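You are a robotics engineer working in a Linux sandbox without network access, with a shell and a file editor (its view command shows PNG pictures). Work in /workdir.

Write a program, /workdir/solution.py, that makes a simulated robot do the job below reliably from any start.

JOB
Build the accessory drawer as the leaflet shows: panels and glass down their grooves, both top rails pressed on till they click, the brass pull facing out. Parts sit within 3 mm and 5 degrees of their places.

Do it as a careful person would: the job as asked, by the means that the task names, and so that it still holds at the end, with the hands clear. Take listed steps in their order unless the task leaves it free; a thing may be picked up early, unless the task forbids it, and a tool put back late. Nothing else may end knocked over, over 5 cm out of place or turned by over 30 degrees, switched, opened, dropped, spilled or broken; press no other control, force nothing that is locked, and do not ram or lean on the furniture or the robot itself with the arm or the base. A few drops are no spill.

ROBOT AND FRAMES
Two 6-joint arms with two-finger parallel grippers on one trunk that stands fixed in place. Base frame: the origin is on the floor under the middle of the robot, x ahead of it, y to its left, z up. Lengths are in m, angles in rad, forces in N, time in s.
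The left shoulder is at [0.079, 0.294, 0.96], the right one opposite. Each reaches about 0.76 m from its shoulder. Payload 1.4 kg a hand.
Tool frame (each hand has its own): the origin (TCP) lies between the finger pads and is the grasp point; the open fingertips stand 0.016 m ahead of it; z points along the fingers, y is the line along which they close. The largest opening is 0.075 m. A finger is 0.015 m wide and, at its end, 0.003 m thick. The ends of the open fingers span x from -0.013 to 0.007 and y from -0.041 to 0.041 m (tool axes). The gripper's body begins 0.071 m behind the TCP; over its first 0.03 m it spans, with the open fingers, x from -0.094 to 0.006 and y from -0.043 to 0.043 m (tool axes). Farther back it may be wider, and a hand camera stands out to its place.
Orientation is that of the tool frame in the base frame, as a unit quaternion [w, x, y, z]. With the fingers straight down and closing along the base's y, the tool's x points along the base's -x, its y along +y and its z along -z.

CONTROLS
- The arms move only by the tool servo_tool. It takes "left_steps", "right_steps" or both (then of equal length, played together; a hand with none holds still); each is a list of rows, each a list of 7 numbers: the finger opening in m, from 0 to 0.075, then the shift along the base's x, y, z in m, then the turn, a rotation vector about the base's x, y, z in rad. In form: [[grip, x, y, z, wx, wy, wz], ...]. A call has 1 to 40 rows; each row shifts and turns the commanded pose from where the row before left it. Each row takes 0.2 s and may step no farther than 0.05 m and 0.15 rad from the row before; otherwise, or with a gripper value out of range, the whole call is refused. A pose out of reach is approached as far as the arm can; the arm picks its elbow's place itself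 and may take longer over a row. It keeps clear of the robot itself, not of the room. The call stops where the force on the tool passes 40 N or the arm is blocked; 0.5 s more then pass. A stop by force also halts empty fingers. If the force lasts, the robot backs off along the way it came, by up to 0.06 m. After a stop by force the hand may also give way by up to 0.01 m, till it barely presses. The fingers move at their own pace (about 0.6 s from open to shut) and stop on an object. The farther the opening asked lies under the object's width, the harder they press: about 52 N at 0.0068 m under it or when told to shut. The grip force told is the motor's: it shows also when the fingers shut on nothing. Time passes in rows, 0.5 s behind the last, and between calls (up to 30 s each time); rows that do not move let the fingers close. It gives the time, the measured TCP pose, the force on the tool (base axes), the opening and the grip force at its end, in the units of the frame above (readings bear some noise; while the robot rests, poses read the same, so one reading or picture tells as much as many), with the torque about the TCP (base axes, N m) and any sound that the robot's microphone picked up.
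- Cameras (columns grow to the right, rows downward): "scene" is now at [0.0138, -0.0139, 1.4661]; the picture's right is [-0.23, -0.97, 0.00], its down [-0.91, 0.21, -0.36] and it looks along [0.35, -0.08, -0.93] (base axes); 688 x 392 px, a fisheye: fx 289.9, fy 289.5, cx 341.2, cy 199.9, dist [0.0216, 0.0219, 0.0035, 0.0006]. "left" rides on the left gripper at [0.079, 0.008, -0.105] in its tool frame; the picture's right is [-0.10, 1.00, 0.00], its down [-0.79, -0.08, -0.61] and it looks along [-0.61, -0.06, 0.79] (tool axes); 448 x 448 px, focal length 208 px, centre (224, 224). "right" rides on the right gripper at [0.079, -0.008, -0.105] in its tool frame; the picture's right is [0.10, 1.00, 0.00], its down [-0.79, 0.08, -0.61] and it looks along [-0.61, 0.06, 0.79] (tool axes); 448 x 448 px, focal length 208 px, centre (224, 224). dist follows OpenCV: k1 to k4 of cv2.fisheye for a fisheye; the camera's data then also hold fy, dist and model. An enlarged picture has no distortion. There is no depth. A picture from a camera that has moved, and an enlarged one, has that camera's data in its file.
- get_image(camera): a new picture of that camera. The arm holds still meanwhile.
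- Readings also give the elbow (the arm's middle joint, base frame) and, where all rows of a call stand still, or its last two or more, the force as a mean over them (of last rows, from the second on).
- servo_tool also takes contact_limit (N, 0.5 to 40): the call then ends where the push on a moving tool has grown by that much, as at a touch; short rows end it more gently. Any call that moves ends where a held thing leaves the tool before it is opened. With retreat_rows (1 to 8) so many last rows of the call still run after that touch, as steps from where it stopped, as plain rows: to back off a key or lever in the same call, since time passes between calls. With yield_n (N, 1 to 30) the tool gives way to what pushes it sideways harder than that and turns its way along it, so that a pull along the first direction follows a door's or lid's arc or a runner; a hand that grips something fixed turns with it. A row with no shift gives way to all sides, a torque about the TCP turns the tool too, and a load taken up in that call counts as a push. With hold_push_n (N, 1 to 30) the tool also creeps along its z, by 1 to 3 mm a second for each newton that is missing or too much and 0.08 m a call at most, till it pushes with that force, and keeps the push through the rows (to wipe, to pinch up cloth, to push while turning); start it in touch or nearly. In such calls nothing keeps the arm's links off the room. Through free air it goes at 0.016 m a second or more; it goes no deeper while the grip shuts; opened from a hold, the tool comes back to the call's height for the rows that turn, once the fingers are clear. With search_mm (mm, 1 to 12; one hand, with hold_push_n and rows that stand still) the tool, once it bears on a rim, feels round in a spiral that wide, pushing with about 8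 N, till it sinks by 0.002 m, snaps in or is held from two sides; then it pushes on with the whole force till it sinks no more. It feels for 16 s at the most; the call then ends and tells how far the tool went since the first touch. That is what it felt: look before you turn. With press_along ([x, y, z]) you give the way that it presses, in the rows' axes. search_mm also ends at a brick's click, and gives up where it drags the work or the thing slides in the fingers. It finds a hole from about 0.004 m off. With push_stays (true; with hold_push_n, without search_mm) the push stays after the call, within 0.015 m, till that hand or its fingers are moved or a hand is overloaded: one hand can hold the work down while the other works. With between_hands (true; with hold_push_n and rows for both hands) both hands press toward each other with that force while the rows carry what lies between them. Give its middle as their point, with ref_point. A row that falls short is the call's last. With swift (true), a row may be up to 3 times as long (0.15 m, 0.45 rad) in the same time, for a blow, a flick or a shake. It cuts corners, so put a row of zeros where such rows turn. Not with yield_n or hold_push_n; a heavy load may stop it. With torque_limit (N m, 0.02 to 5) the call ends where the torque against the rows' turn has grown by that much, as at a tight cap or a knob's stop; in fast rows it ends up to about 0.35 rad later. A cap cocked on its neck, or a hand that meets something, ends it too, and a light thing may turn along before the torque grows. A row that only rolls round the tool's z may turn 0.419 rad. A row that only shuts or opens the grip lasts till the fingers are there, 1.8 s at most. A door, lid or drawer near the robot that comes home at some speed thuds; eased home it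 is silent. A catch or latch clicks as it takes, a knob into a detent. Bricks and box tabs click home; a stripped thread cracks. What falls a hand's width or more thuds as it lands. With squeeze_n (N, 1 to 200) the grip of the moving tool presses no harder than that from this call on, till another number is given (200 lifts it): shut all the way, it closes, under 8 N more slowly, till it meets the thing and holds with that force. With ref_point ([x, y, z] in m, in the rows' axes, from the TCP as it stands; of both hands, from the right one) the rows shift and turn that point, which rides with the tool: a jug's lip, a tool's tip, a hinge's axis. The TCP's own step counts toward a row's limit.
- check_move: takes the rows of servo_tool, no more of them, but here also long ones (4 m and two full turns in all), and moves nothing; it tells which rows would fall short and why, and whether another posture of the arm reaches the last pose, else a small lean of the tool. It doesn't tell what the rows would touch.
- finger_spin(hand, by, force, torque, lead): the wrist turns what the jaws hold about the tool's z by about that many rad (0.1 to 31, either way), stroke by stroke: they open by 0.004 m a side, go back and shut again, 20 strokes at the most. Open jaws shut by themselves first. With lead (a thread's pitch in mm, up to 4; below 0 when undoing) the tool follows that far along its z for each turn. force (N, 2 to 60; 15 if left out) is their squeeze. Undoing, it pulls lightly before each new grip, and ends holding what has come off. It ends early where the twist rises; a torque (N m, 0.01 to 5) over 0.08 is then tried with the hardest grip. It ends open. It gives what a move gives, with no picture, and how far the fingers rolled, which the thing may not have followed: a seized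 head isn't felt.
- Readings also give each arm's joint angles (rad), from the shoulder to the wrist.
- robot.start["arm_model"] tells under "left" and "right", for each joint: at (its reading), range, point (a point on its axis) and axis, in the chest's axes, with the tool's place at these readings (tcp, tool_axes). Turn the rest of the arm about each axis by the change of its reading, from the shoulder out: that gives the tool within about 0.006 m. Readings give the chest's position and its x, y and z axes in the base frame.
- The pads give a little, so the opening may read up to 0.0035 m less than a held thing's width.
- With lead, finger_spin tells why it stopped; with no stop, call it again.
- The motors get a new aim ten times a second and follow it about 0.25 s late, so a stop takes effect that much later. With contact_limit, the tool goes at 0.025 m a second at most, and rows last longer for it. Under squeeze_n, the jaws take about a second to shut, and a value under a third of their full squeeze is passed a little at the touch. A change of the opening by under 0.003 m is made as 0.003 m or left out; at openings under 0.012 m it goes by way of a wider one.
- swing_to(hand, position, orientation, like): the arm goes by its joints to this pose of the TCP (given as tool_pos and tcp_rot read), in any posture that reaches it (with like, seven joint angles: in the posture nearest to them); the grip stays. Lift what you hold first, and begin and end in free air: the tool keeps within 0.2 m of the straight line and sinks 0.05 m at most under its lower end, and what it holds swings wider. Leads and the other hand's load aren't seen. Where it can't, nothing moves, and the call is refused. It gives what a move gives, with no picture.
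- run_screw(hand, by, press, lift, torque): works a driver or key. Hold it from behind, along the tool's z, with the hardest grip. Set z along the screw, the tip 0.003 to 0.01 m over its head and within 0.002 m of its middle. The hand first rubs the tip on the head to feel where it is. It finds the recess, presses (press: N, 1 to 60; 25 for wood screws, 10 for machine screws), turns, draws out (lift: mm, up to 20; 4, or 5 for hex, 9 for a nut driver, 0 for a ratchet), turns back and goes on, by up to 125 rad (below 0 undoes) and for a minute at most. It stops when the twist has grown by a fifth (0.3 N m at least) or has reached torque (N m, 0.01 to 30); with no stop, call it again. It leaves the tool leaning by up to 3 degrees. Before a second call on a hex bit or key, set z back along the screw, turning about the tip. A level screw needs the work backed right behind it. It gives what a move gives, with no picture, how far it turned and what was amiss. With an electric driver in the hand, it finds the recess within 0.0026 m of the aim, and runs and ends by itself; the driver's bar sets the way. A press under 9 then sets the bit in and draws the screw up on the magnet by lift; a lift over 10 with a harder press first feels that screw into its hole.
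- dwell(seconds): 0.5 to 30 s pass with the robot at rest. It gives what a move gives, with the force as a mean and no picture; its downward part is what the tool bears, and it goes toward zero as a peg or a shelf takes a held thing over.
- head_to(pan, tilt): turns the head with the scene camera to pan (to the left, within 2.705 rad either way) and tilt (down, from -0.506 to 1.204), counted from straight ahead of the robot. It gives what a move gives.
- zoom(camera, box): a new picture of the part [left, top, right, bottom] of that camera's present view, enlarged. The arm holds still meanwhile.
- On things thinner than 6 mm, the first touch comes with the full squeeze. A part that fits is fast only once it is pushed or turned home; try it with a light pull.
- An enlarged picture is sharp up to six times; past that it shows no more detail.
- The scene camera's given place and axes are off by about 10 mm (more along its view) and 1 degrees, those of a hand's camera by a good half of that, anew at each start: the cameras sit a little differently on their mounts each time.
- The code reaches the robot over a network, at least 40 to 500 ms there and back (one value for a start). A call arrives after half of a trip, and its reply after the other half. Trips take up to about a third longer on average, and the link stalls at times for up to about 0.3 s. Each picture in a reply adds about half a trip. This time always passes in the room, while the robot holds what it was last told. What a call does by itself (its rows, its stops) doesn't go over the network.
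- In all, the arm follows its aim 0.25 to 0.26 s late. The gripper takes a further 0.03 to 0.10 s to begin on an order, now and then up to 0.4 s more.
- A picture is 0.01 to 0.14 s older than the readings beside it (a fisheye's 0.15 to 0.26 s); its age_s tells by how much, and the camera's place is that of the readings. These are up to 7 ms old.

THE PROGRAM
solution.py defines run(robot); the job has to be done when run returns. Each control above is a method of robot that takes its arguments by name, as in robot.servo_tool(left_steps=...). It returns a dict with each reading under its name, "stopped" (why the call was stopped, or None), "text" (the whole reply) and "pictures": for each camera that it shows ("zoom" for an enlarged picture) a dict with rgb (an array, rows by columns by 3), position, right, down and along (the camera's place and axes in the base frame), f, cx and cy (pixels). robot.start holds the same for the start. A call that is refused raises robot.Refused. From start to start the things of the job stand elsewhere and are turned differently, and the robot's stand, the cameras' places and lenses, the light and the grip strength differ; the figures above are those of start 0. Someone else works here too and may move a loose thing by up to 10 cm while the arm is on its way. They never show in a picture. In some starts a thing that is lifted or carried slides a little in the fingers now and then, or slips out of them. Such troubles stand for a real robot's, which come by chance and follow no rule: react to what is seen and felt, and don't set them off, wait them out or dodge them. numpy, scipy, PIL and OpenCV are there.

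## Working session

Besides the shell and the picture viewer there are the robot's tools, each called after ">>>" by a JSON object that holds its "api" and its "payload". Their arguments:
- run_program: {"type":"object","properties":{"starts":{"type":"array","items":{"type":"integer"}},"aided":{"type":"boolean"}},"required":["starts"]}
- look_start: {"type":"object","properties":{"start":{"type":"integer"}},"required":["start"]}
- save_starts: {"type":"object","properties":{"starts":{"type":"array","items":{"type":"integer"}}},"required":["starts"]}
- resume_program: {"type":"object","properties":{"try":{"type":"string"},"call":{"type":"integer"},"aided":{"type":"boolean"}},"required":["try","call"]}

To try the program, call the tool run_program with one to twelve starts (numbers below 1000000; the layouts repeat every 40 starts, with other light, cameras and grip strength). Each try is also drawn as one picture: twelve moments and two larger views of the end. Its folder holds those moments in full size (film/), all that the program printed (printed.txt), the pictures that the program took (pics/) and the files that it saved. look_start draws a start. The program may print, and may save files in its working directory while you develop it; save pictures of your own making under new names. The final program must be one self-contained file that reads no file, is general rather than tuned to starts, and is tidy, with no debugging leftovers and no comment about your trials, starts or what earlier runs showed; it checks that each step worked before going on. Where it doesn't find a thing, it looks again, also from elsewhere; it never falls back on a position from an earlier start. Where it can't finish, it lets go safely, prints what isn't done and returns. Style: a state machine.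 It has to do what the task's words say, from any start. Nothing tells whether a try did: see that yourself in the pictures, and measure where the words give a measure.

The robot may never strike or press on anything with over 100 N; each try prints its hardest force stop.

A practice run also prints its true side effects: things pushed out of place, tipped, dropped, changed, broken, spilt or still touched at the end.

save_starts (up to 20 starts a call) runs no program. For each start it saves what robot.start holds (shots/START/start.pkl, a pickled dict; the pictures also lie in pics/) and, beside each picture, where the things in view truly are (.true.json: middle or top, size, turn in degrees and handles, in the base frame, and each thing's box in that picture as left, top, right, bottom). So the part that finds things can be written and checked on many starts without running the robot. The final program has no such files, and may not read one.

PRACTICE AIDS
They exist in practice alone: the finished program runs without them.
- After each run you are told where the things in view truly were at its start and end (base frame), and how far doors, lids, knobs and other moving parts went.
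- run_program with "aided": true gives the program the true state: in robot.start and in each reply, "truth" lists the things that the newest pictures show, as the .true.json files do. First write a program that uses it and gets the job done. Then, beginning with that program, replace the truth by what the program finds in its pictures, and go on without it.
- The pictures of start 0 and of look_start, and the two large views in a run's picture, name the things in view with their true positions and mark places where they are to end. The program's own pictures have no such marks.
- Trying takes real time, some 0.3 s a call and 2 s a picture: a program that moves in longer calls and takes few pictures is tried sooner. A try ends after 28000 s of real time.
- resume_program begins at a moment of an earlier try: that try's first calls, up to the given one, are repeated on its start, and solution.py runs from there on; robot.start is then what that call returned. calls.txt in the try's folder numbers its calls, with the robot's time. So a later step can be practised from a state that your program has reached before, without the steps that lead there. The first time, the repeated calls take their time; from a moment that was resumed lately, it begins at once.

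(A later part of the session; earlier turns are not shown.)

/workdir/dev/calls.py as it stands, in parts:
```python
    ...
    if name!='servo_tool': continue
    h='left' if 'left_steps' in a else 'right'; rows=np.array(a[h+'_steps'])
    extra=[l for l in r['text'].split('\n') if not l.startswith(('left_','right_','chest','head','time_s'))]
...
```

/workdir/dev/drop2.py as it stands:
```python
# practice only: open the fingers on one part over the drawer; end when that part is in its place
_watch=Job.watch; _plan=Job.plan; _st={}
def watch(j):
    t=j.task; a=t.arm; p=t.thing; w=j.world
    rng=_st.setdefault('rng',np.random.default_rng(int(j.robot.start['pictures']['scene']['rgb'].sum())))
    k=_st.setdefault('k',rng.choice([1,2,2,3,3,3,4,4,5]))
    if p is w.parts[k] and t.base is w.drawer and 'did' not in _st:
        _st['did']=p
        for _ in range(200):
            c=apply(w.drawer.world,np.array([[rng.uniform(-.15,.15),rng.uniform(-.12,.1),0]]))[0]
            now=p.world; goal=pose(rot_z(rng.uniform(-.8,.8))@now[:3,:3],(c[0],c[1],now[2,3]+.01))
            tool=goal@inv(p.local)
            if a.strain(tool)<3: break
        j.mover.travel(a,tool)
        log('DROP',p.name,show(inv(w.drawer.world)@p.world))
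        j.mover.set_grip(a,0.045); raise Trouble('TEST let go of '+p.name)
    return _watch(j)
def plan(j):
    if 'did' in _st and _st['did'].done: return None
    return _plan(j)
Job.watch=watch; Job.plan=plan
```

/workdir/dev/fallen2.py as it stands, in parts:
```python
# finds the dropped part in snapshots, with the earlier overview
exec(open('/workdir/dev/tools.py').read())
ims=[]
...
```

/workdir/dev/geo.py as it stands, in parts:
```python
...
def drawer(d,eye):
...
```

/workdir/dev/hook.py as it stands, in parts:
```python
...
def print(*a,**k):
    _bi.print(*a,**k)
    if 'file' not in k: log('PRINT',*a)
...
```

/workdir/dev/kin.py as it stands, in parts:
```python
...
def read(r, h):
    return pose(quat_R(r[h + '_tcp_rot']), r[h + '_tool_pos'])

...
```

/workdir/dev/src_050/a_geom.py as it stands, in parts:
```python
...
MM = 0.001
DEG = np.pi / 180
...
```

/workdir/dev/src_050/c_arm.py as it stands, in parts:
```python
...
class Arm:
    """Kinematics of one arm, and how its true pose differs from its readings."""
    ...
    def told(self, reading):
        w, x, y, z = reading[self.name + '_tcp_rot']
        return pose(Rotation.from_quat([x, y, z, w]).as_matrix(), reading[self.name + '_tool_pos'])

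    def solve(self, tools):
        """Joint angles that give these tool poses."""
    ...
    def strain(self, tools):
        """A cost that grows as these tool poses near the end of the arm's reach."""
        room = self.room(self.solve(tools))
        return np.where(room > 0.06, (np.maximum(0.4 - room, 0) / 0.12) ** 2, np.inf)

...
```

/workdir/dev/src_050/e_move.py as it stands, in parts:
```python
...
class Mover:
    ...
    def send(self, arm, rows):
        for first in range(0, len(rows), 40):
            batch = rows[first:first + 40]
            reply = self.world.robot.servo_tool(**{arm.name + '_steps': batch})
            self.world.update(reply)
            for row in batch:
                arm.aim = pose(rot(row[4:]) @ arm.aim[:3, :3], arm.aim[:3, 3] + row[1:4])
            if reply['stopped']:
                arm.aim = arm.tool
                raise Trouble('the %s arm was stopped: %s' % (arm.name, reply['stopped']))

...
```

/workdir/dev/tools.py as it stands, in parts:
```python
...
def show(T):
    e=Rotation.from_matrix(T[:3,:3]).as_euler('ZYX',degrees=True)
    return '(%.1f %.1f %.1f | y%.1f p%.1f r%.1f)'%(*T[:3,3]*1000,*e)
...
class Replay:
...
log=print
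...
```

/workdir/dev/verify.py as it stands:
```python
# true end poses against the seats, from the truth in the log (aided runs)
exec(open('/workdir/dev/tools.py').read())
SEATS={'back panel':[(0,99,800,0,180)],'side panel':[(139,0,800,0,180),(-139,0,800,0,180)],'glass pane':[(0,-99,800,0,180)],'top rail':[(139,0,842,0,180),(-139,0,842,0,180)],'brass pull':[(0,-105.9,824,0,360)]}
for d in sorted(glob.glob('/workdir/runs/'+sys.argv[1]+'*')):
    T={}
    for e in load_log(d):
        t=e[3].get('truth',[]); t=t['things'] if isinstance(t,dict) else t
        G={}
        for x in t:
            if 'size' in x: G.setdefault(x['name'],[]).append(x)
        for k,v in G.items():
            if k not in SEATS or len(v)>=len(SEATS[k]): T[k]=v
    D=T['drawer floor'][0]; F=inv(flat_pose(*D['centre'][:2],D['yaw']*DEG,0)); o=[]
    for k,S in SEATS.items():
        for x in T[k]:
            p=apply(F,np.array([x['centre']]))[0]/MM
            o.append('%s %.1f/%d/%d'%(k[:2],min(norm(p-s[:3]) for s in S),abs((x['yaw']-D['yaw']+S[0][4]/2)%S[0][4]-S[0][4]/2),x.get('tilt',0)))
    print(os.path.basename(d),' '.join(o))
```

>>> {"api": "run_program", "payload": {"starts": [178,179,315,184,188,189,193,194,195,196], "aided": true}}

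```text
start 178: the program ran to its end; ended at 872 s after 595 calls; force stops 0; side effects: none; picture: runs/051_start178/film.png
truly, at the start (base frame, m): drawer floor middle [0.46, -0.16, 0.796], turned -1.0 degrees; side panel middle [0.464, 0.108, 0.784], turned -91.0 degrees; side panel middle [0.465, 0.173, 0.784], turned -91.0 degrees; back panel middle [0.426, -0.387, 0.784], turned -1.0 degrees; glass pane middle [0.427, -0.322, 0.784], turned -1.0 degrees; brass pull middle [0.25, 0.186, 0.75], turned -109.0 degrees; top rail middle [0.462, 0.308, 0.757], turned 33.0 degrees; top rail middle [0.384, -0.535, 0.754], turned 149.0 degrees; grey work board middle [0.431, -0.107, 0.752], turned -91.0 degrees
truly, at the end (base frame, m): drawer floor middle [0.38, -0.106, 0.796], turned -79.0 degrees; side panel middle [0.407, -0.243, 0.8], turned -79.0 degrees; side panel middle [0.354, 0.03, 0.8], turned -79.0 degrees; back panel middle [0.477, -0.087, 0.8], turned -79.0 degrees; glass pane middle [0.283, -0.125, 0.8], turned 101.0 degrees; brass pull middle [0.276, -0.126, 0.824], turned -79.0 degrees; top rail middle [0.354, 0.03, 0.842], turned 101.0 degrees; top rail middle [0.407, -0.243, 0.842], turned 101.0 degrees
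carry: the right arm was stopped: stopped in row 5 (right hand): the held thing left the tool; the commanded pose is now the measured one
The drawer is built.

start 179: the program ran to its end; ended at 606 s after 513 calls; force stops 0; side effects: none; picture: runs/051_start179/film.png
truly, at the start (base frame, m): drawer floor middle [0.497, -0.111, 0.796], turned 106.0 degrees; side panel middle [0.504, 0.095, 0.784], turned -91.0 degrees; side panel middle [0.505, 0.16, 0.784], turned -91.0 degrees; back panel middle [0.467, -0.4, 0.784], turned -1.0 degrees; glass pane middle [0.468, -0.335, 0.784], turned -1.0 degrees; brass pull middle [0.368, 0.12, 0.756], turned 58.0 degrees; top rail middle [0.543, 0.3, 0.754], turned 123.0 degrees; top rail middle [0.416, -0.476, 0.762], turned -113.0 degrees; grey work board middle [0.471, -0.12, 0.752], turned -91.0 degrees
truly, at the end (base frame, m): drawer floor middle [0.42, -0.12, 0.796], turned -133.0 degrees; side panel middle [0.324, -0.221, 0.8], turned -133.0 degrees; side panel middle [0.516, -0.02, 0.8], turned -133.0 degrees; back panel middle [0.492, -0.188, 0.8], turned 46.0 degrees; glass pane middle [0.347, -0.052, 0.8], turned 46.0 degrees; brass pull middle [0.343, -0.047, 0.824], turned -134.0 degrees; top rail middle [0.515, -0.019, 0.842], turned 46.0 degrees; top rail middle [0.324, -0.221, 0.842], turned -134.0 degrees
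The drawer is built.

start 315: the program ran to its end; ended at 837 s after 481 calls; force stops 0; side effects: none; picture: runs/051_start315/film.png
truly, at the start (base frame, m): drawer floor middle [0.519, 0.052, 0.796], turned -86.0 degrees; side panel middle [0.55, 0.24, 0.784], turned -90.0 degrees; side panel middle [0.55, 0.305, 0.784], turned -90.0 degrees; back panel middle [0.516, -0.255, 0.784], turned 0.0 degrees; glass pane middle [0.517, -0.19, 0.784], turned 0.0 degrees; brass pull middle [0.352, 0.088, 0.756], turned 162.0 degrees; top rail middle [0.609, 0.417, 0.754], turned -116.0 degrees; top rail middle [0.473, -0.418, 0.754], turned 114.0 degrees; grey work board middle [0.518, 0.025, 0.752], turned -90.0 degrees
truly, at the end (base frame, m): drawer floor middle [0.52, 0.024, 0.796], turned -128.0 degrees; side panel middle [0.433, -0.085, 0.8], turned -128.0 degrees; side panel middle [0.607, 0.132, 0.8], turned -128.0 degrees; back panel middle [0.598, -0.037, 0.8], turned 52.0 degrees; glass pane middle [0.442, 0.085, 0.8], turned 52.0 degrees; brass pull middle [0.436, 0.089, 0.824], turned -128.0 degrees; top rail middle [0.606, 0.133, 0.842], turned -128.0 degrees; top rail middle [0.434, -0.085, 0.842], turned 52.0 degrees
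The drawer is built.

start 184: the program ran to its end; ended at 840 s after 540 calls; force stops 0; side effects: none; picture: runs/051_start184/film.png
truly, at the start (base frame, m): drawer floor middle [0.418, -0.06, 0.796], turned 14.0 degrees; side panel middle [0.455, 0.125, 0.784], turned -90.0 degrees; side panel middle [0.455, 0.19, 0.784], turned -90.0 degrees; back panel middle [0.425, -0.37, 0.784], turned 0.0 degrees; glass pane middle [0.425, -0.305, 0.784], turned 0.0 degrees; brass pull middle [0.261, 0.211, 0.756], turned -166.0 degrees; top rail middle [0.425, 0.265, 0.762], turned -90.0 degrees; top rail middle [0.468, -0.504, 0.754], turned -94.0 degrees; grey work board middle [0.425, -0.09, 0.752], turned -90.0 degrees
truly, at the end (base frame, m): drawer floor middle [0.374, -0.087, 0.796], turned -130.0 degrees; side panel middle [0.464, 0.018, 0.8], turned -130.0 degrees; back panel middle [0.45, -0.15, 0.8], turned 50.0 degrees; glass pane middle [0.298, -0.024, 0.8], turned 50.0 degrees; brass pull middle [0.292, -0.02, 0.824], turned -130.0 degrees; top rail middle [0.464, 0.019, 0.842], turned -130.0 degrees; top rail middle [0.284, -0.194, 0.842], turned -130.0 degrees
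The drawer is built.

start 188: the program ran to its end; ended at 900 s after 568 calls; force stops 0; side effects: none; picture: runs/051_start188/film.png
truly, at the start (base frame, m): drawer floor middle [0.485, -0.07, 0.796], turned -90.0 degrees; side panel middle [0.458, 0.183, 0.784], turned -89.0 degrees; side panel middle [0.458, 0.248, 0.784], turned -89.0 degrees; back panel middle [0.434, -0.312, 0.784], turned 1.0 degrees; glass pane middle [0.433, -0.247, 0.784], turned 1.0 degrees; brass pull middle [0.274, -0.081, 0.756], turned -82.0 degrees; top rail middle [0.469, 0.357, 0.754], turned 128.0 degrees; top rail middle [0.42, -0.368, 0.762], turned -83.0 degrees; grey work board middle [0.431, -0.032, 0.752], turned -89.0 degrees
truly, at the end (base frame, m): drawer floor middle [0.464, -0.022, 0.796], turned -107.0 degrees; side panel middle [0.424, -0.156, 0.8], turned -107.0 degrees; side panel middle [0.505, 0.11, 0.8], turned -107.0 degrees; back panel middle [0.559, -0.05, 0.8], turned 73.0 degrees; glass pane middle [0.369, 0.006, 0.8], turned 73.0 degrees; brass pull middle [0.362, 0.008, 0.824], turned -107.0 degrees; top rail middle [0.504, 0.111, 0.842], turned 73.0 degrees; top rail middle [0.423, -0.155, 0.842], turned -107.0 degrees
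lift: the left arm was stopped: stopped in row 6 (left hand): the held thing left the tool; the commanded pose is now the measured one
lift: the brass pull does not show in the hand
recover: the left arm was stopped: stopped in row 1 (left hand): the held thing left the tool; the commanded pose is now the measured one
The drawer is built.

start 189: the program ran to its end; ended at 1179 s after 805 calls; force stops 0; side effects: none; picture: runs/051_start189/film.png
truly, at the start (base frame, m): drawer floor middle [0.474, -0.106, 0.796], turned -85.0 degrees; side panel middle [0.513, 0.08, 0.784], turned -90.0 degrees; side panel middle [0.513, 0.145, 0.784], turned -90.0 degrees; back panel middle [0.478, -0.415, 0.784], turned 0.0 degrees; glass pane middle [0.479, -0.35, 0.784], turned 0.0 degrees; brass pull middle [0.355, 0.165, 0.756], turned 116.0 degrees; top rail middle [0.527, 0.27, 0.754], turned -89.0 degrees; top rail middle [0.466, -0.531, 0.754], turned 81.0 degrees; grey work board middle [0.481, -0.135, 0.752], turned -90.0 degrees
truly, at the end (base frame, m): drawer floor middle [0.429, -0.137, 0.796], turned -146.0 degrees; side panel middle [0.315, -0.216, 0.8], turned -146.0 degrees; side panel middle [0.545, -0.06, 0.8], turned -146.0 degrees; back panel middle [0.485, -0.218, 0.8], turned 34.0 degrees; glass pane middle [0.373, -0.055, 0.8], turned 34.0 degrees; brass pull middle [0.37, -0.049, 0.824], turned -146.0 degrees; top rail middle [0.545, -0.059, 0.842], turned -146.0 degrees; top rail middle [0.314, -0.215, 0.842], turned 34.0 degrees
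align: the second side panel cannot be held over its place
align: the second side panel cannot be held over its place
align: the second side panel cannot be held over its place
The drawer is built.

start 193: the program ran to its end; ended at 707 s after 489 calls; force stops 0; side effects: none; picture: runs/051_start193/film.png
truly, at the start (base frame, m): drawer floor middle [0.475, -0.073, 0.796], turned -89.0 degrees; side panel middle [0.501, 0.143, 0.784], turned -89.0 degrees; side panel middle [0.5, 0.208, 0.784], turned -89.0 degrees; back panel middle [0.48, -0.353, 0.784], turned 1.0 degrees; glass pane middle [0.478, -0.288, 0.784], turned 1.0 degrees; brass pull middle [0.327, 0.061, 0.756], turned 125.0 degrees; top rail middle [0.536, 0.32, 0.754], turned -111.0 degrees; top rail middle [0.482, -0.518, 0.755], turned 35.0 degrees; grey work board middle [0.475, -0.073, 0.752], turned -89.0 degrees
truly, at the end (base frame, m): drawer floor middle [0.428, -0.072, 0.796], turned -124.0 degrees; side panel middle [0.351, -0.189, 0.8], turned -124.0 degrees; side panel middle [0.506, 0.043, 0.8], turned -124.0 degrees; back panel middle [0.51, -0.126, 0.8], turned 56.0 degrees; glass pane middle [0.345, -0.018, 0.8], turned 56.0 degrees; brass pull middle [0.339, -0.014, 0.824], turned -124.0 degrees; top rail middle [0.505, 0.044, 0.842], turned -124.0 degrees; top rail middle [0.351, -0.188, 0.842], turned 56.0 degrees
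The drawer is built.

start 194: the program ran to its end; ended at 565 s after 419 calls; force stops 0; side effects: none; picture: runs/051_start194/film.png
truly, at the start (base frame, m): drawer floor middle [0.422, -0.106, 0.796], turned -165.0 degrees; side panel middle [0.452, 0.07, 0.784], turned -89.0 degrees; side panel middle [0.451, 0.135, 0.784], turned -89.0 degrees; back panel middle [0.43, -0.426, 0.784], turned 1.0 degrees; glass pane middle [0.429, -0.361, 0.784], turned 1.0 degrees; brass pull middle [0.312, 0.142, 0.756], turned -178.0 degrees; top rail middle [0.495, 0.225, 0.761], turned 90.0 degrees; top rail middle [0.353, -0.514, 0.761], turned 76.0 degrees; grey work board middle [0.426, -0.146, 0.752], turned -89.0 degrees; white lounge t-shirt middle [0.738, -0.233, 0.784], its own corners (two of the hem, then the upper outer ends) [[0.832, -0.225, 0.743], [0.728, -0.251, 0.742], [0.819, -0.104, 0.752], [0.807, -0.292, 0.741]], the middle of its top edge [0.628, -0.201, 0.745], 12% lying open
truly, at the end (base frame, m): drawer floor middle [0.422, -0.106, 0.796], turned -165.0 degrees; side panel middle [0.288, -0.141, 0.8], turned -165.0 degrees; side panel middle [0.557, -0.071, 0.8], turned -165.0 degrees; back panel middle [0.447, -0.202, 0.8], turned 15.0 degrees; glass pane middle [0.397, -0.009, 0.8], turned 15.0 degrees; brass pull middle [0.396, -0.003, 0.824], turned -165.0 degrees; top rail middle [0.557, -0.07, 0.842], turned 14.0 degrees; top rail middle [0.288, -0.141, 0.842], turned -165.0 degrees
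The drawer is built.

start 195: the program ran to its end; ended at 645 s after 506 calls; force stops 0; side effects: none; picture: runs/051_start195/film.png
truly, at the start (base frame, m): drawer floor middle [0.519, 0.052, 0.796], turned -86.0 degrees; side panel middle [0.55, 0.24, 0.784], turned -90.0 degrees; side panel middle [0.55, 0.305, 0.784], turned -90.0 degrees; back panel middle [0.516, -0.255, 0.784], turned 0.0 degrees; glass pane middle [0.517, -0.19, 0.784], turned 0.0 degrees; brass pull middle [0.352, 0.088, 0.756], turned 162.0 degrees; top rail middle [0.609, 0.417, 0.754], turned -116.0 degrees; top rail middle [0.473, -0.418, 0.754], turned 114.0 degrees
truly, at the end (base frame, m): drawer floor middle [0.52, 0.021, 0.796], turned -123.0 degrees; side panel middle [0.445, -0.096, 0.8], turned -123.0 degrees; side panel middle [0.597, 0.137, 0.8], turned -123.0 degrees; back panel middle [0.603, -0.033, 0.8], turned 57.0 degrees; glass pane middle [0.437, 0.075, 0.8], turned 57.0 degrees; brass pull middle [0.431, 0.079, 0.824], turned -123.0 degrees; top rail middle [0.596, 0.137, 0.842], turned -123.0 degrees; top rail middle [0.444, -0.095, 0.842], turned 57.0 degrees
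The drawer is built.

start 196: the program ran to its end; ended at 711 s after 514 calls; force stops 0; side effects: none; picture: runs/051_start196/film.png
truly, at the start (base frame, m): drawer floor middle [0.477, -0.025, 0.796], turned 168.0 degrees; side panel middle [0.515, 0.159, 0.784], turned -92.0 degrees; side panel middle [0.517, 0.224, 0.784], turned -92.0 degrees; back panel middle [0.47, -0.335, 0.784], turned -2.0 degrees; glass pane middle [0.472, -0.27, 0.784], turned -2.0 degrees; brass pull middle [0.31, 0.187, 0.755], turned -122.0 degrees; top rail middle [0.502, 0.392, 0.755], turned -144.0 degrees; top rail middle [0.504, -0.458, 0.759], turned -51.0 degrees; grey work board middle [0.479, -0.055, 0.752], turned -92.0 degrees
truly, at the end (base frame, m): drawer floor middle [0.428, -0.056, 0.796], turned -132.0 degrees; side panel middle [0.335, -0.159, 0.8], turned -132.0 degrees; side panel middle [0.521, 0.047, 0.8], turned -132.0 degrees; back panel middle [0.502, -0.121, 0.8], turned 48.0 degrees; glass pane middle [0.353, 0.01, 0.8], turned 48.0 degrees; brass pull middle [0.348, 0.014, 0.824], turned -132.0 degrees; top rail middle [0.521, 0.048, 0.842], turned -132.0 degrees; top rail middle [0.335, -0.159, 0.842], turned -132.0 degrees
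The drawer is built.
```

```bash
cd /workdir && export OMP_NUM_THREADS=1; python3 dev/verify.py 051; for d in runs/051_*; do echo -n "$(grep -c 'HEARD.*snap' $d/dbg.txt) "; done; echo; sed -n '/TASK second side/,/cannot be held/p' runs/051_start189/dbg.txt | cut -c1-150 | head -50
```

```text
051_start178 ba 0.2/0/0 si 0.7/0/0 si 0.7/0/0 gl 0.2/0/0 to 0.7/0/0 to 0.7/0/0 br 0.2/0/4
051_start179 ba 0.6/1/0 si 1.4/0/0 si 2.0/0/0 gl 0.8/1/0 to 0.7/1/0 to 1.4/1/0 br 0.9/1/3
051_start184 ba 0.7/0/0 si 0.8/0/0 si 1.6/0/0 gl 0.7/0/1 to 0.8/0/0 to 0.8/0/0 br 1.4/0/4
051_start188 ba 1.0/0/0 si 1.2/0/0 si 1.0/0/0 gl 1.0/0/1 to 0.6/0/0 to 0.4/0/0 br 1.2/0/4
051_start189 ba 1.3/0/0 si 1.8/0/0 si 1.1/0/0 gl 0.6/0/0 to 0.8/0/0 to 0.4/0/0 br 0.3/0/3
051_start193 ba 1.4/0/0 si 1.9/0/0 si 0.4/0/0 gl 1.6/0/0 to 1.1/0/0 to 1.1/0/0 br 1.7/0/3
051_start194 ba 0.7/0/0 si 1.0/0/0 si 1.2/0/0 gl 1.5/0/0 to 0.7/1/0 to 1.0/0/0 br 1.6/0/3
051_start195 ba 0.1/0/0 si 0.8/0/0 si 1.4/0/0 gl 0.1/0/0 to 0.6/0/0 to 0.6/0/0 br 0.4/0/4
051_start196 ba 1.3/0/0 si 0.3/0/0 si 0.3/0/0 gl 1.4/0/0 to 0.7/0/0 to 0.3/0/0 br 1.6/0/3
051_start315 ba 0.1/0/0 si 1.5/0/0 si 2.1/0/0 gl 0.1/0/0 to 0.7/0/0 to 0.7/0/0 br 0.6/0/3
2 2 2 2 2 2 2 2 2 2 
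TASK second side panel left to drawer floor take (-24.2 0.0 22.5 | y180.0 p35.0 r180.0) goal (-139.0 0.0 51.6 | y90.0 p0.0 r0.0) ()
193 301s APPROACH
   195 obs l[1.5 -4.8 -1.0|-1.0 6.0 -12.7] M 86 T 79 d[0.2 -0.0 0.0|-1.2 -0.3 0.0]
196 315s DESCEND
   198 obs l[1.5 -4.7 -1.1|-1.1 6.4 -12.2] M 82 T 78 d[0.0 -0.0 -0.0|-0.3 0.1 0.0]
   200 obs l[1.4 -4.8 -1.1|-1.6 6.3 -11.6] M 87 T 83 d[0.0 -0.0 -0.0|0.1 -0.2 0.0]
200 321s GRASP
   grip 0.0074
201 324s LIFT
   204 obs l[1.6 -4.7 -1.0|-0.4 5.5 -11.6] M 88/87 T 93/89 d[0.0 -0.3 -0.1|0.2 0.0 0.5]
204 326s CARRY
   207 obsm l[-2.1 -6.2 1.6|-6.0 3.1 -14.5] M 57/91 T 87/98 d[0.4 -0.8 -0.0|0.0 -0.0 0.7]
207 333s WATCH
   lookout (499.2 -210.7 915.9 | y-105.0 p63.0 r-180.0)
   210 obs r[-0.9 0.4 5.8|-1.5 1.6 9.8] M 77
210 350s ALIGN
   213 obs r[-0.9 0.4 5.6|-1.6 1.0 9.0] M 94/90/89 T 95/91/96 d[-0.6 2.0 0.0|-10.4 -5.2 -10.1]
      OFF [ -8.1  -0.5  95.6  -8.2   0.5 100.1] roll 0.8 lead [0. 1. 1.] inhand [-0.2 1.0 -0.1|-10.7 -5.2 -9.5]
   217 obs r[-1.0 0.3 5.6|-1.6 1.0 9.4] M 94/95/92 T 97/92/96 d[0.1 0.1 0.0|1.9 1.6 1.0]
      OFF [ 2.1  1.5 80.7  1.9  2.5 88.5] roll 1.1 lead [-1.  1. -2.] inhand [-0.1 1.1 -0.0|-8.8 -3.6 -8.6]
   221 obs r[-1.1 0.3 5.5|-1.4 0.6 9.8] M 94/93/94 T 95/93/96 d[0.1 -0.3 0.1|0.5 0.5 1.6]
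      OFF [-0.2 -0.7 80.4 -0.3  0.3 85.9] roll 0.7 lead [-1.  1. -3.] inhand [0.0 0.8 0.1|-8.3 -3.1 -7.0]
   225 obs r[-1.2 0.3 5.5|-1.4 0.7 9.9] M 93/94/94 T 95/92/97 d[-0.0 -0.0 -0.1|0.2 -0.4 -0.2]
      OFF [-0.9 -1.9 72.8 -1.  -1.9 76.6] roll 0.2 lead [-0.  1. -1.] inhand [0.0 0.8 -0.0|-8.1 -3.5 -7.2]
   229 obsW r[-1.2 0.6 5.7|2.6 1.1 13.3] M 93/85/68 T 94/87/96 d[-0.5 0.1 -0.2|-2.4 0.5 -7.5]
      OFF [-0.7 -0.6 68.9 -0.8  0.3 74.4] roll 0.4 lead [-1.  3. -4.] inhand [-0.4 0.9 -0.2|-10.7 -2.9 -14.6]
   233 obsW r[-1.3 0.2 5.5|-1.3 0.5 10.1] M 93/95/94 T 96/92/96 d[0.4 -0.2 0.2|3.1 -0.6 8.0]
      OFF [-0.3 -1.3 77.9 -0.4  0.  82.9] roll 0.6 lead [-1.  1.  0.] inhand [-0.0 0.7 -0.0|-7.5 -3.5 -6.7]
   237 obs r[-1.2 0.2 5.5|-1.4 0.5 10.2] M 94/95/93 T 94/91/97 d[-0.0 0.2 -0.1|-1.7 -1.5 -2.0]
      OFF [-2.9 -2.4 73.6 -2.9 -2.4 76.1] roll 0.4 lead [-0.  1. -0.] inhand [-0.1 0.9 -0.1|-9.1 -5.0 -8.7]
   241 obs r[-1.2 0.2 5.5|-1.3 0.7 10.2] M 93/95/94 T 94/87/97 d[0.1 -0.4 -0.0|1.6 -0.1 2.5]
      OFF [-0.  -1.5 74.5 -0.1 -1.4 80. ] roll 0.6 lead [1. 1. 1.] inhand [-0.0 0.5 -0.1|-7.5 -5.1 -6.3]
   245 obs r[-1.2 0.2 5.5|-1.4 0.4 10.2] M 94/95/94 T 96/93/96 d[0.1 -0.0 -0.0|0.2 0.8 0.3]
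      OFF [ 2.2 -0.8 78.1  2.   0.1 84.6] roll 0.7 lead [ 0.  3. -3.] inhand [0.1 0.5 -0.2|-7.3 -4.3 -5.9]
   249 obs r[-1.2 0.2 5.4|-1.3 0.5 10.2] M 93/93/93 T 96/92/97 d[-0.2 0.1 -0.0|0.2 -0.8 -0.6]
      OFF [-1.5 -1.2 75.5 -1.6 -0.1 79.2] roll 0.6 lead [-0.  2. -0.] inhand [-0.1 0.7 -0.2|-7.1 -5.2 -6.6]
   253 obs r[-1.2 0.2 5.4|-1.3 0.5 10.2] M 94/95/95 T 97/90/97 d[0.1 -0.0 0.0|0.4 0.5 1.0]
      OFF [-0.4 -0.9 75.4 -0.4 -0.  79.9] roll 0.6 lead [ 1.  2. -0.] inhand [0.0 0.6 -0.1|-6.6 -4.7 -5.6]
   257 obs r[-1.2 0.2 5.4|-1.4 0.5 10.2] M 92/95/93 T 96/93/96 d[0.0 -0.0 -0.1|-0.0 0.0 -0.2]
      OFF [-0.6 -0.2 75.2 -0.7  1.  79.8] roll 0.6 lead [ 0.  2. -1.] inhand [0.1 0.6 -0.2|-6.7 -4.7 -5.8]
PRINT align: the second side panel cannot be held over its place
TASK second side panel left to drawer floor take (-24.2 0.0 22.5 | y180.0 p35.0 r180.0) goal (-139.0 0.0 51.6 | y90.0 p0.0 r0.0) ()
434 625s APPROACH
   436 obs l[1.6 -4.9 -0.9|-0.7 5.9 -12.5] M 83 T 87 d[0.2 -0.0 0.0|-1.7 -0.2 0.0]
437 640s DESCEND
   439 obs l[1.5 -4.8 -1.1|-1.0 6.0 -12.2] M 84 T 99 d[-0.2 0.0 -0.1|-0.9 0.1 0.0]
   441 obs l[1.5 -4.8 -0.9|-0.8 5.1 -11.8] M 87 T 84 d[0.2 -0.0 0.0|0.5 -0.2 0.0]
441 645s GRASP
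   grip 0.0074
442 648s LIFT
```

```bash
cd /workdir && export OMP_NUM_THREADS=1; sed -n 49,111p src/c_arm.py; cat > /tmp/t.py <<'E'
exec(open('/workdir/dev/tools.py').read())
R=Replay('runs/051_start189'); a=Arm('left',R.start); print(a.limits.T)
for e in R.log[205:260]:
    if e[1]=='servo_tool' and 'left_steps' in e[2]:
        r=np.array(e[2]['left_steps']); t=a.told(e[3]); q=a.solve(t)
        print(e[0],'cmd mm',(r[:,1:4].sum(0)/MM).round(1),'deg',(r[:,4:].sum(0)/DEG).round(1),show(t),q.round(2),'%.1f'%a.strain(t),e[3]['text'][:60].replace('\n',' ') if 'short' in e[3]['text'] else '')
E
python3 /tmp/t.py; grep -c "cannot be held" runs/0[345]*/printed.txt | grep -v ":0"
```

```text
    def solve(self, tools):
        """Joint angles that give these tool poses."""
        turn = tools[..., :3, :3]
        x, y, z = np.moveaxis(tools[..., :3, 3] + turn @ self.wrist - self.base, -1, 0)
        heading = np.arctan2(y, x)
        c, s = np.cos(heading), np.sin(heading)
        across = c[..., None] * turn[..., 1, :] - s[..., None] * turn[..., 0, :]
        pitch = np.arctan2(c * turn[..., 0, 2] + s * turn[..., 1, 2], turn[..., 2, 2]) % (2 * np.pi)
        upper, fore, last = self.lengths
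        out, up = np.hypot(x, y) - self.shoulder - last * np.sin(pitch), z - last * np.cos(pitch)
        elbow = np.arccos(np.clip((out ** 2 + up ** 2 - upper ** 2 - fore ** 2) / (2 * upper * fore), -1, 1))
        shoulder = np.arctan2(out, up) - np.arctan2(fore * np.sin(elbow), upper + fore * np.cos(elbow))
        return np.stack([heading, shoulder, elbow, pitch - shoulder - elbow,
                         -np.arcsin(np.clip(across[..., 2], -1, 1)), np.arctan2(across[..., 0], across[..., 1])], -1)

    def joint_frames(self, angles):
        """Frames of the six joints and of the tool."""
        steps = [pose(rot_z(angles[0]), self.base), pose(rot_y(angles[1]), (self.shoulder, 0, 0)),
                 pose(rot_y(angles[2]), (0, 0, self.lengths[0])), pose(rot_y(angles[3]), (0, 0, self.lengths[1])),
                 pose(rot_x(angles[4]), (0, 0, self.lengths[2])), pose(rot_z(angles[5])), shift(*-self.wrist)]
        frames = steps[:1]
        for step in steps[1:]:
            frames.append(frames[-1] @ step)
        return np.array(frames)

    def jacobian(self, angles):
        """Turn and shift of the tool, in base axes, for each joint."""
        frames = self.joint_frames(angles)
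        axes = frames[range(6), :3, [2, 1, 1, 1, 0, 2]]
        return np.vstack([axes.T, np.cross(axes, frames[6, :3, 3] - frames[:6, :3, 3]).T])

    def wound_up(self, point, force):
        """The command under which the soft joints exert this force on a point that does not give way."""
        wrench = np.r_[np.cross(point - self.hand.world[:3, 3], force), force]
        angles = self.angles + wrench @ self.jacobian(self.angles) / self.STIFFNESS
        return self.tool_at(angles.clip(*(self.limits + [0.02, -0.02]).T))

    def room(self, angles):
        """How far the joints are from their ends."""
        return np.minimum(angles - self.limits[:, 0], self.limits[:, 1] - angles).min(-1)

    def strain(self, tools):
        """A cost that grows as these tool poses near the end of the arm's reach."""
        room = self.room(self.solve(tools))
        return np.where(room > 0.06, (np.maximum(0.4 - room, 0) / 0.12) ** 2, np.inf)

    def elbow_is_out(self, tool):
        """Whether the elbow keeps away from the trunk at this tool pose, and on the way there from rest."""
        x, y, _ = np.array([self.joint_frames(angles)[2, :3, 3] for angles in np.linspace(self.solve(tool), self.rest_angles, 5)]).T
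        return (x[0] > 0.08 or abs(y[0]) > 0.22) and (abs(y) > 0.16 - 0.9 * x).all()

    def within_reach(self, tool):
        """Joint angles for the reading that brings the hand truly nearest to this pose."""
        return self.nearest_angles(self.reading_for(tool))

    def nearest_angles(self, tool):
        """Joint angles for this reading, or for the nearest that the joints allow."""
        angles, bounds = self.solve(tool), (self.limits + [0.02, -0.02]).T
        if self.room(angles) > 0.02:
            return angles
        return least_squares(lambda tried: to_twist(inv(tool) @ self.tool_at(tried)) * np.repeat([0.15, 1], 3),
                             np.clip(angles, *bounds), bounds=bounds, method='dogbox', max_nfev=8).x

[[-3.019 -1.536  0.3   -1.296 -1.536 -2.059]
 [ 2.583  2.06   2.814  1.776  1.536  2.06 ]]
205 cmd mm [  45.2 -182.6   93.5] deg [ -5.5  -0.6 -54.9] (534.7 -29.0 914.7 | y126.3 p31.3 r-178.0) [-0.57  1.09  0.23  1.31  0.22  0.32] inf 
214 cmd mm [  3.   -5.6 -17.2] deg [-0.5 -0.3  0. ] (539.0 -35.7 899.5 | y126.2 p32.6 r-178.4) [-0.57  1.07  0.35  1.2   0.22  0.32] inf 
218 cmd mm [-2.6  0.6 -2.9] deg [ 0.5  1.  -0.1] (536.6 -35.1 897.4 | y126.3 p31.6 r-177.9) [-0.57  1.09  0.31  1.24  0.22  0.32] inf 
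222 cmd mm [-0.1  0.1 -6.3] deg [ 0.2  0.4 -0.1] (535.5 -35.4 889.6 | y126.4 p31.1 r-177.3) [-0.57  1.1   0.32  1.23  0.23  0.32] inf 
226 cmd mm [1.  0.6 1.8] deg [ 0.  -0.3  0.2] (537.5 -36.3 893.7 | y126.4 p31.8 r-178.1) [-0.57  1.08  0.33  1.21  0.22  0.31] inf 
230 cmd mm [-0.5 -0.2  4.8] deg [ 0.1 -0.3 -0. ] (536.1 -34.6 894.7 | y126.5 p31.5 r-177.9) [-0.57  1.08  0.33  1.22  0.22  0.31] inf 
234 cmd mm [ 0.3  0.3 -3.6] deg [ 0.1  0.3 -0.2] (536.2 -34.3 891.8 | y126.3 p30.9 r-177.7) [-0.57  1.1   0.3   1.25  0.22  0.32] inf 
238 cmd mm [ 2.2 -0.3  1.2] deg [-0.5 -0.6  0.3] (537.1 -34.4 891.6 | y126.2 p31.5 r-177.8) [-0.57  1.08  0.34  1.21  0.23  0.32] inf 
242 cmd mm [ 0.6  0.9 -0.5] deg [0.2 0.2 0.2] (538.7 -35.5 895.2 | y126.5 p31.8 r-177.9) [-0.57  1.09  0.31  1.23  0.22  0.31] inf 
246 cmd mm [-1.4  2.2  0. ] deg [ 0.2  0.3 -0. ] (537.3 -32.7 892.4 | y126.5 p31.1 r-178.0) [-0.57  1.09  0.32  1.23  0.22  0.32] inf 
250 cmd mm [ 0.7 -0.4 -0.9] deg [-0.2  0.  -0.1] (537.5 -33.3 891.6 | y126.5 p31.4 r-177.8) [-0.57  1.09  0.33  1.22  0.22  0.32] inf 
254 cmd mm [ 0.1  0.2 -0.9] deg [ 0.1  0.2 -0.1] (538.0 -32.8 891.7 | y126.6 p31.3 r-177.8) [-0.57  1.09  0.33  1.22  0.22  0.32] inf 
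258 cmd mm [-0.5 -0.4 -0.8] deg [ 0.1  0.2 -0.1] (537.9 -33.2 891.3 | y126.7 p30.8 r-177.6) [-0.57  1.12  0.26  1.26  0.22  0.32] inf 
259 cmd mm [0. 0. 0.] deg [0. 0. 0.] (537.1 -32.6 890.3 | y126.6 p30.6 r-177.5) [-0.57  1.12  0.27  1.26  0.22  0.32] inf 
runs/051_start189/printed.txt:3
```

```bash
cd /workdir && export OMP_NUM_THREADS=1; cat dev/verify.py; for b in 035 036 037 038 039 047 049 051; do python3 dev/verify.py $b; done > /tmp/v.txt 2>&1; python3 - <<'E'
import re,collections
T=collections.Counter(); P=collections.defaultdict(list)
for l in open('/tmp/v.txt'):
    m=re.findall(r'(\w\w) ([\d.]+)/(\d+)/(\d+)',l)
    if not m or max(float(x[1]) for x in m)>8: print(l[:150].strip()); continue
    for n,p,y,t in m:
        P[n].append(float(p))
        if n=='br': T[(int(y),int(t))]+=1
print(sorted(T.items()))
for n in P: print(n,len(P[n]),sorted(P[n])[-5:])
E
```

```text
# true end poses against the seats, from the truth in the log (aided runs)
exec(open('/workdir/dev/tools.py').read())
SEATS={'back panel':[(0,99,800,0,180)],'side panel':[(139,0,800,0,180),(-139,0,800,0,180)],'glass pane':[(0,-99,800,0,180)],'top rail':[(139,0,842,0,180),(-139,0,842,0,180)],'brass pull':[(0,-105.9,824,0,360)]}
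for d in sorted(glob.glob('/workdir/runs/'+sys.argv[1]+'*')):
    T={}
    for e in load_log(d):
        t=e[3].get('truth',[]); t=t['things'] if isinstance(t,dict) else t
        G={}
        for x in t:
            if 'size' in x: G.setdefault(x['name'],[]).append(x)
        for k,v in G.items():
            if k not in SEATS or len(v)>=len(SEATS[k]): T[k]=v
    D=T['drawer floor'][0]; F=inv(flat_pose(*D['centre'][:2],D['yaw']*DEG,0)); o=[]
    for k,S in SEATS.items():
        for x in T[k]:
            p=apply(F,np.array([x['centre']]))[0]/MM
            o.append('%s %.1f/%d/%d'%(k[:2],min(norm(p-s[:3]) for s in S),abs((x['yaw']-D['yaw']+S[0][4]/2)%S[0][4]-S[0][4]/2),x.get('tilt',0)))
    print(os.path.basename(d),' '.join(o))
047_start177 ba 1.4/0/0 si 1.0/0/0 si 2.0/0/0 gl 2.2/0/0 to 286.5/40/0 to 297.5/40/7 br 202.7/13/16
049_start178 ba 0.2/0/4 si 338.8/88/0 si 400.0/88/0 gl 30.3/2/6 to 539.0/32/6 to 361.1/27/0 br 212.5/2/16
049_start179 ba 367.2/46/0 si 121.5/44/0 si 185.8/44/0 gl 144.4/46/0 to 337.4/78/0 to 283.5/22/4 br 348.6/13/16
049_start315 ba 0.1/0/0 si 0.6/0/0 si 0.7/0/0 gl 51.5/16/90 to 297.8/12/0 to 345.2/61/8 br 107.7/70/16
[((0, 3), 59), ((0, 4), 27), ((1, 3), 4)]
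ba 90 [2.0, 2.0, 2.1, 2.2, 2.2]
si 180 [2.2, 2.3, 2.4, 2.5, 2.5]
gl 90 [2.0, 2.0, 2.1, 2.2, 2.2]
to 180 [1.8, 1.9, 2.0, 2.1, 2.1]
br 90 [2.0, 2.0, 2.1, 2.2, 2.2]
```

```bash
cd /workdir && export OMP_NUM_THREADS=1; cp -r src dev/src_051
cat src/*.py > solution.py; python3 -m pyflakes solution.py; wc -l solution.py; grep -n -i "truth\|aided\|open(\|pickle\|debug\|start [0-9]\|trial\|earlier run\|TODO\|imwrite" solution.py; grep -n "#" solution.py | cut -c1-120; awk 'length>135' solution.py | wc -l; python3 - <<'E'
import ast,re,collections
s=open('/workdir/solution.py').read(); t=ast.parse(s)
names=[n.name for n in ast.walk(t) if isinstance(n,(ast.FunctionDef,ast.ClassDef))]
names+=[x.id for n in ast.walk(t) if isinstance(n,ast.Assign) for tg in n.targets for x in ast.walk(tg) if isinstance(x,ast.Name) and x.id.isupper()]
names+=[x.attr for n in ast.walk(t) if isinstance(n,ast.Assign) for tg in n.targets for x in ast.walk(tg) if isinstance(x,ast.Attribute) and isinstance(x.ctx,ast.Store)]
print('unused:',{n for n in names if len(re.findall(r'\b'+n+r'\b',s))<2})
E
```

```text
2494 solution.py
23:# ---------------------------------------------------------------- poses
124:# ---------------------------------------------------------------- shapes (in mm)
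354:# ---------------------------------------------------------------- fitting edge models
753:# ---------------------------------------------------------------- arms
954:# ---------------------------------------------------------------- what is known of the scene
1219:    # pictures
1245:    # fitting
1314:    # finding things
1463:    # looking closely
1538:# ---------------------------------------------------------------- moving
1667:# ---------------------------------------------------------------- planning
1678:    STYLES = {  # height of the fingertips in mm, roll and skew against the part in degrees, cost
2121:# ---------------------------------------------------------------- the state machine
2150:    # looking and deciding
2204:    # taking hold
2315:    # setting down
2445:    # when something went wrong
4
unused: set()
python3.13: No module named pyflakes
```

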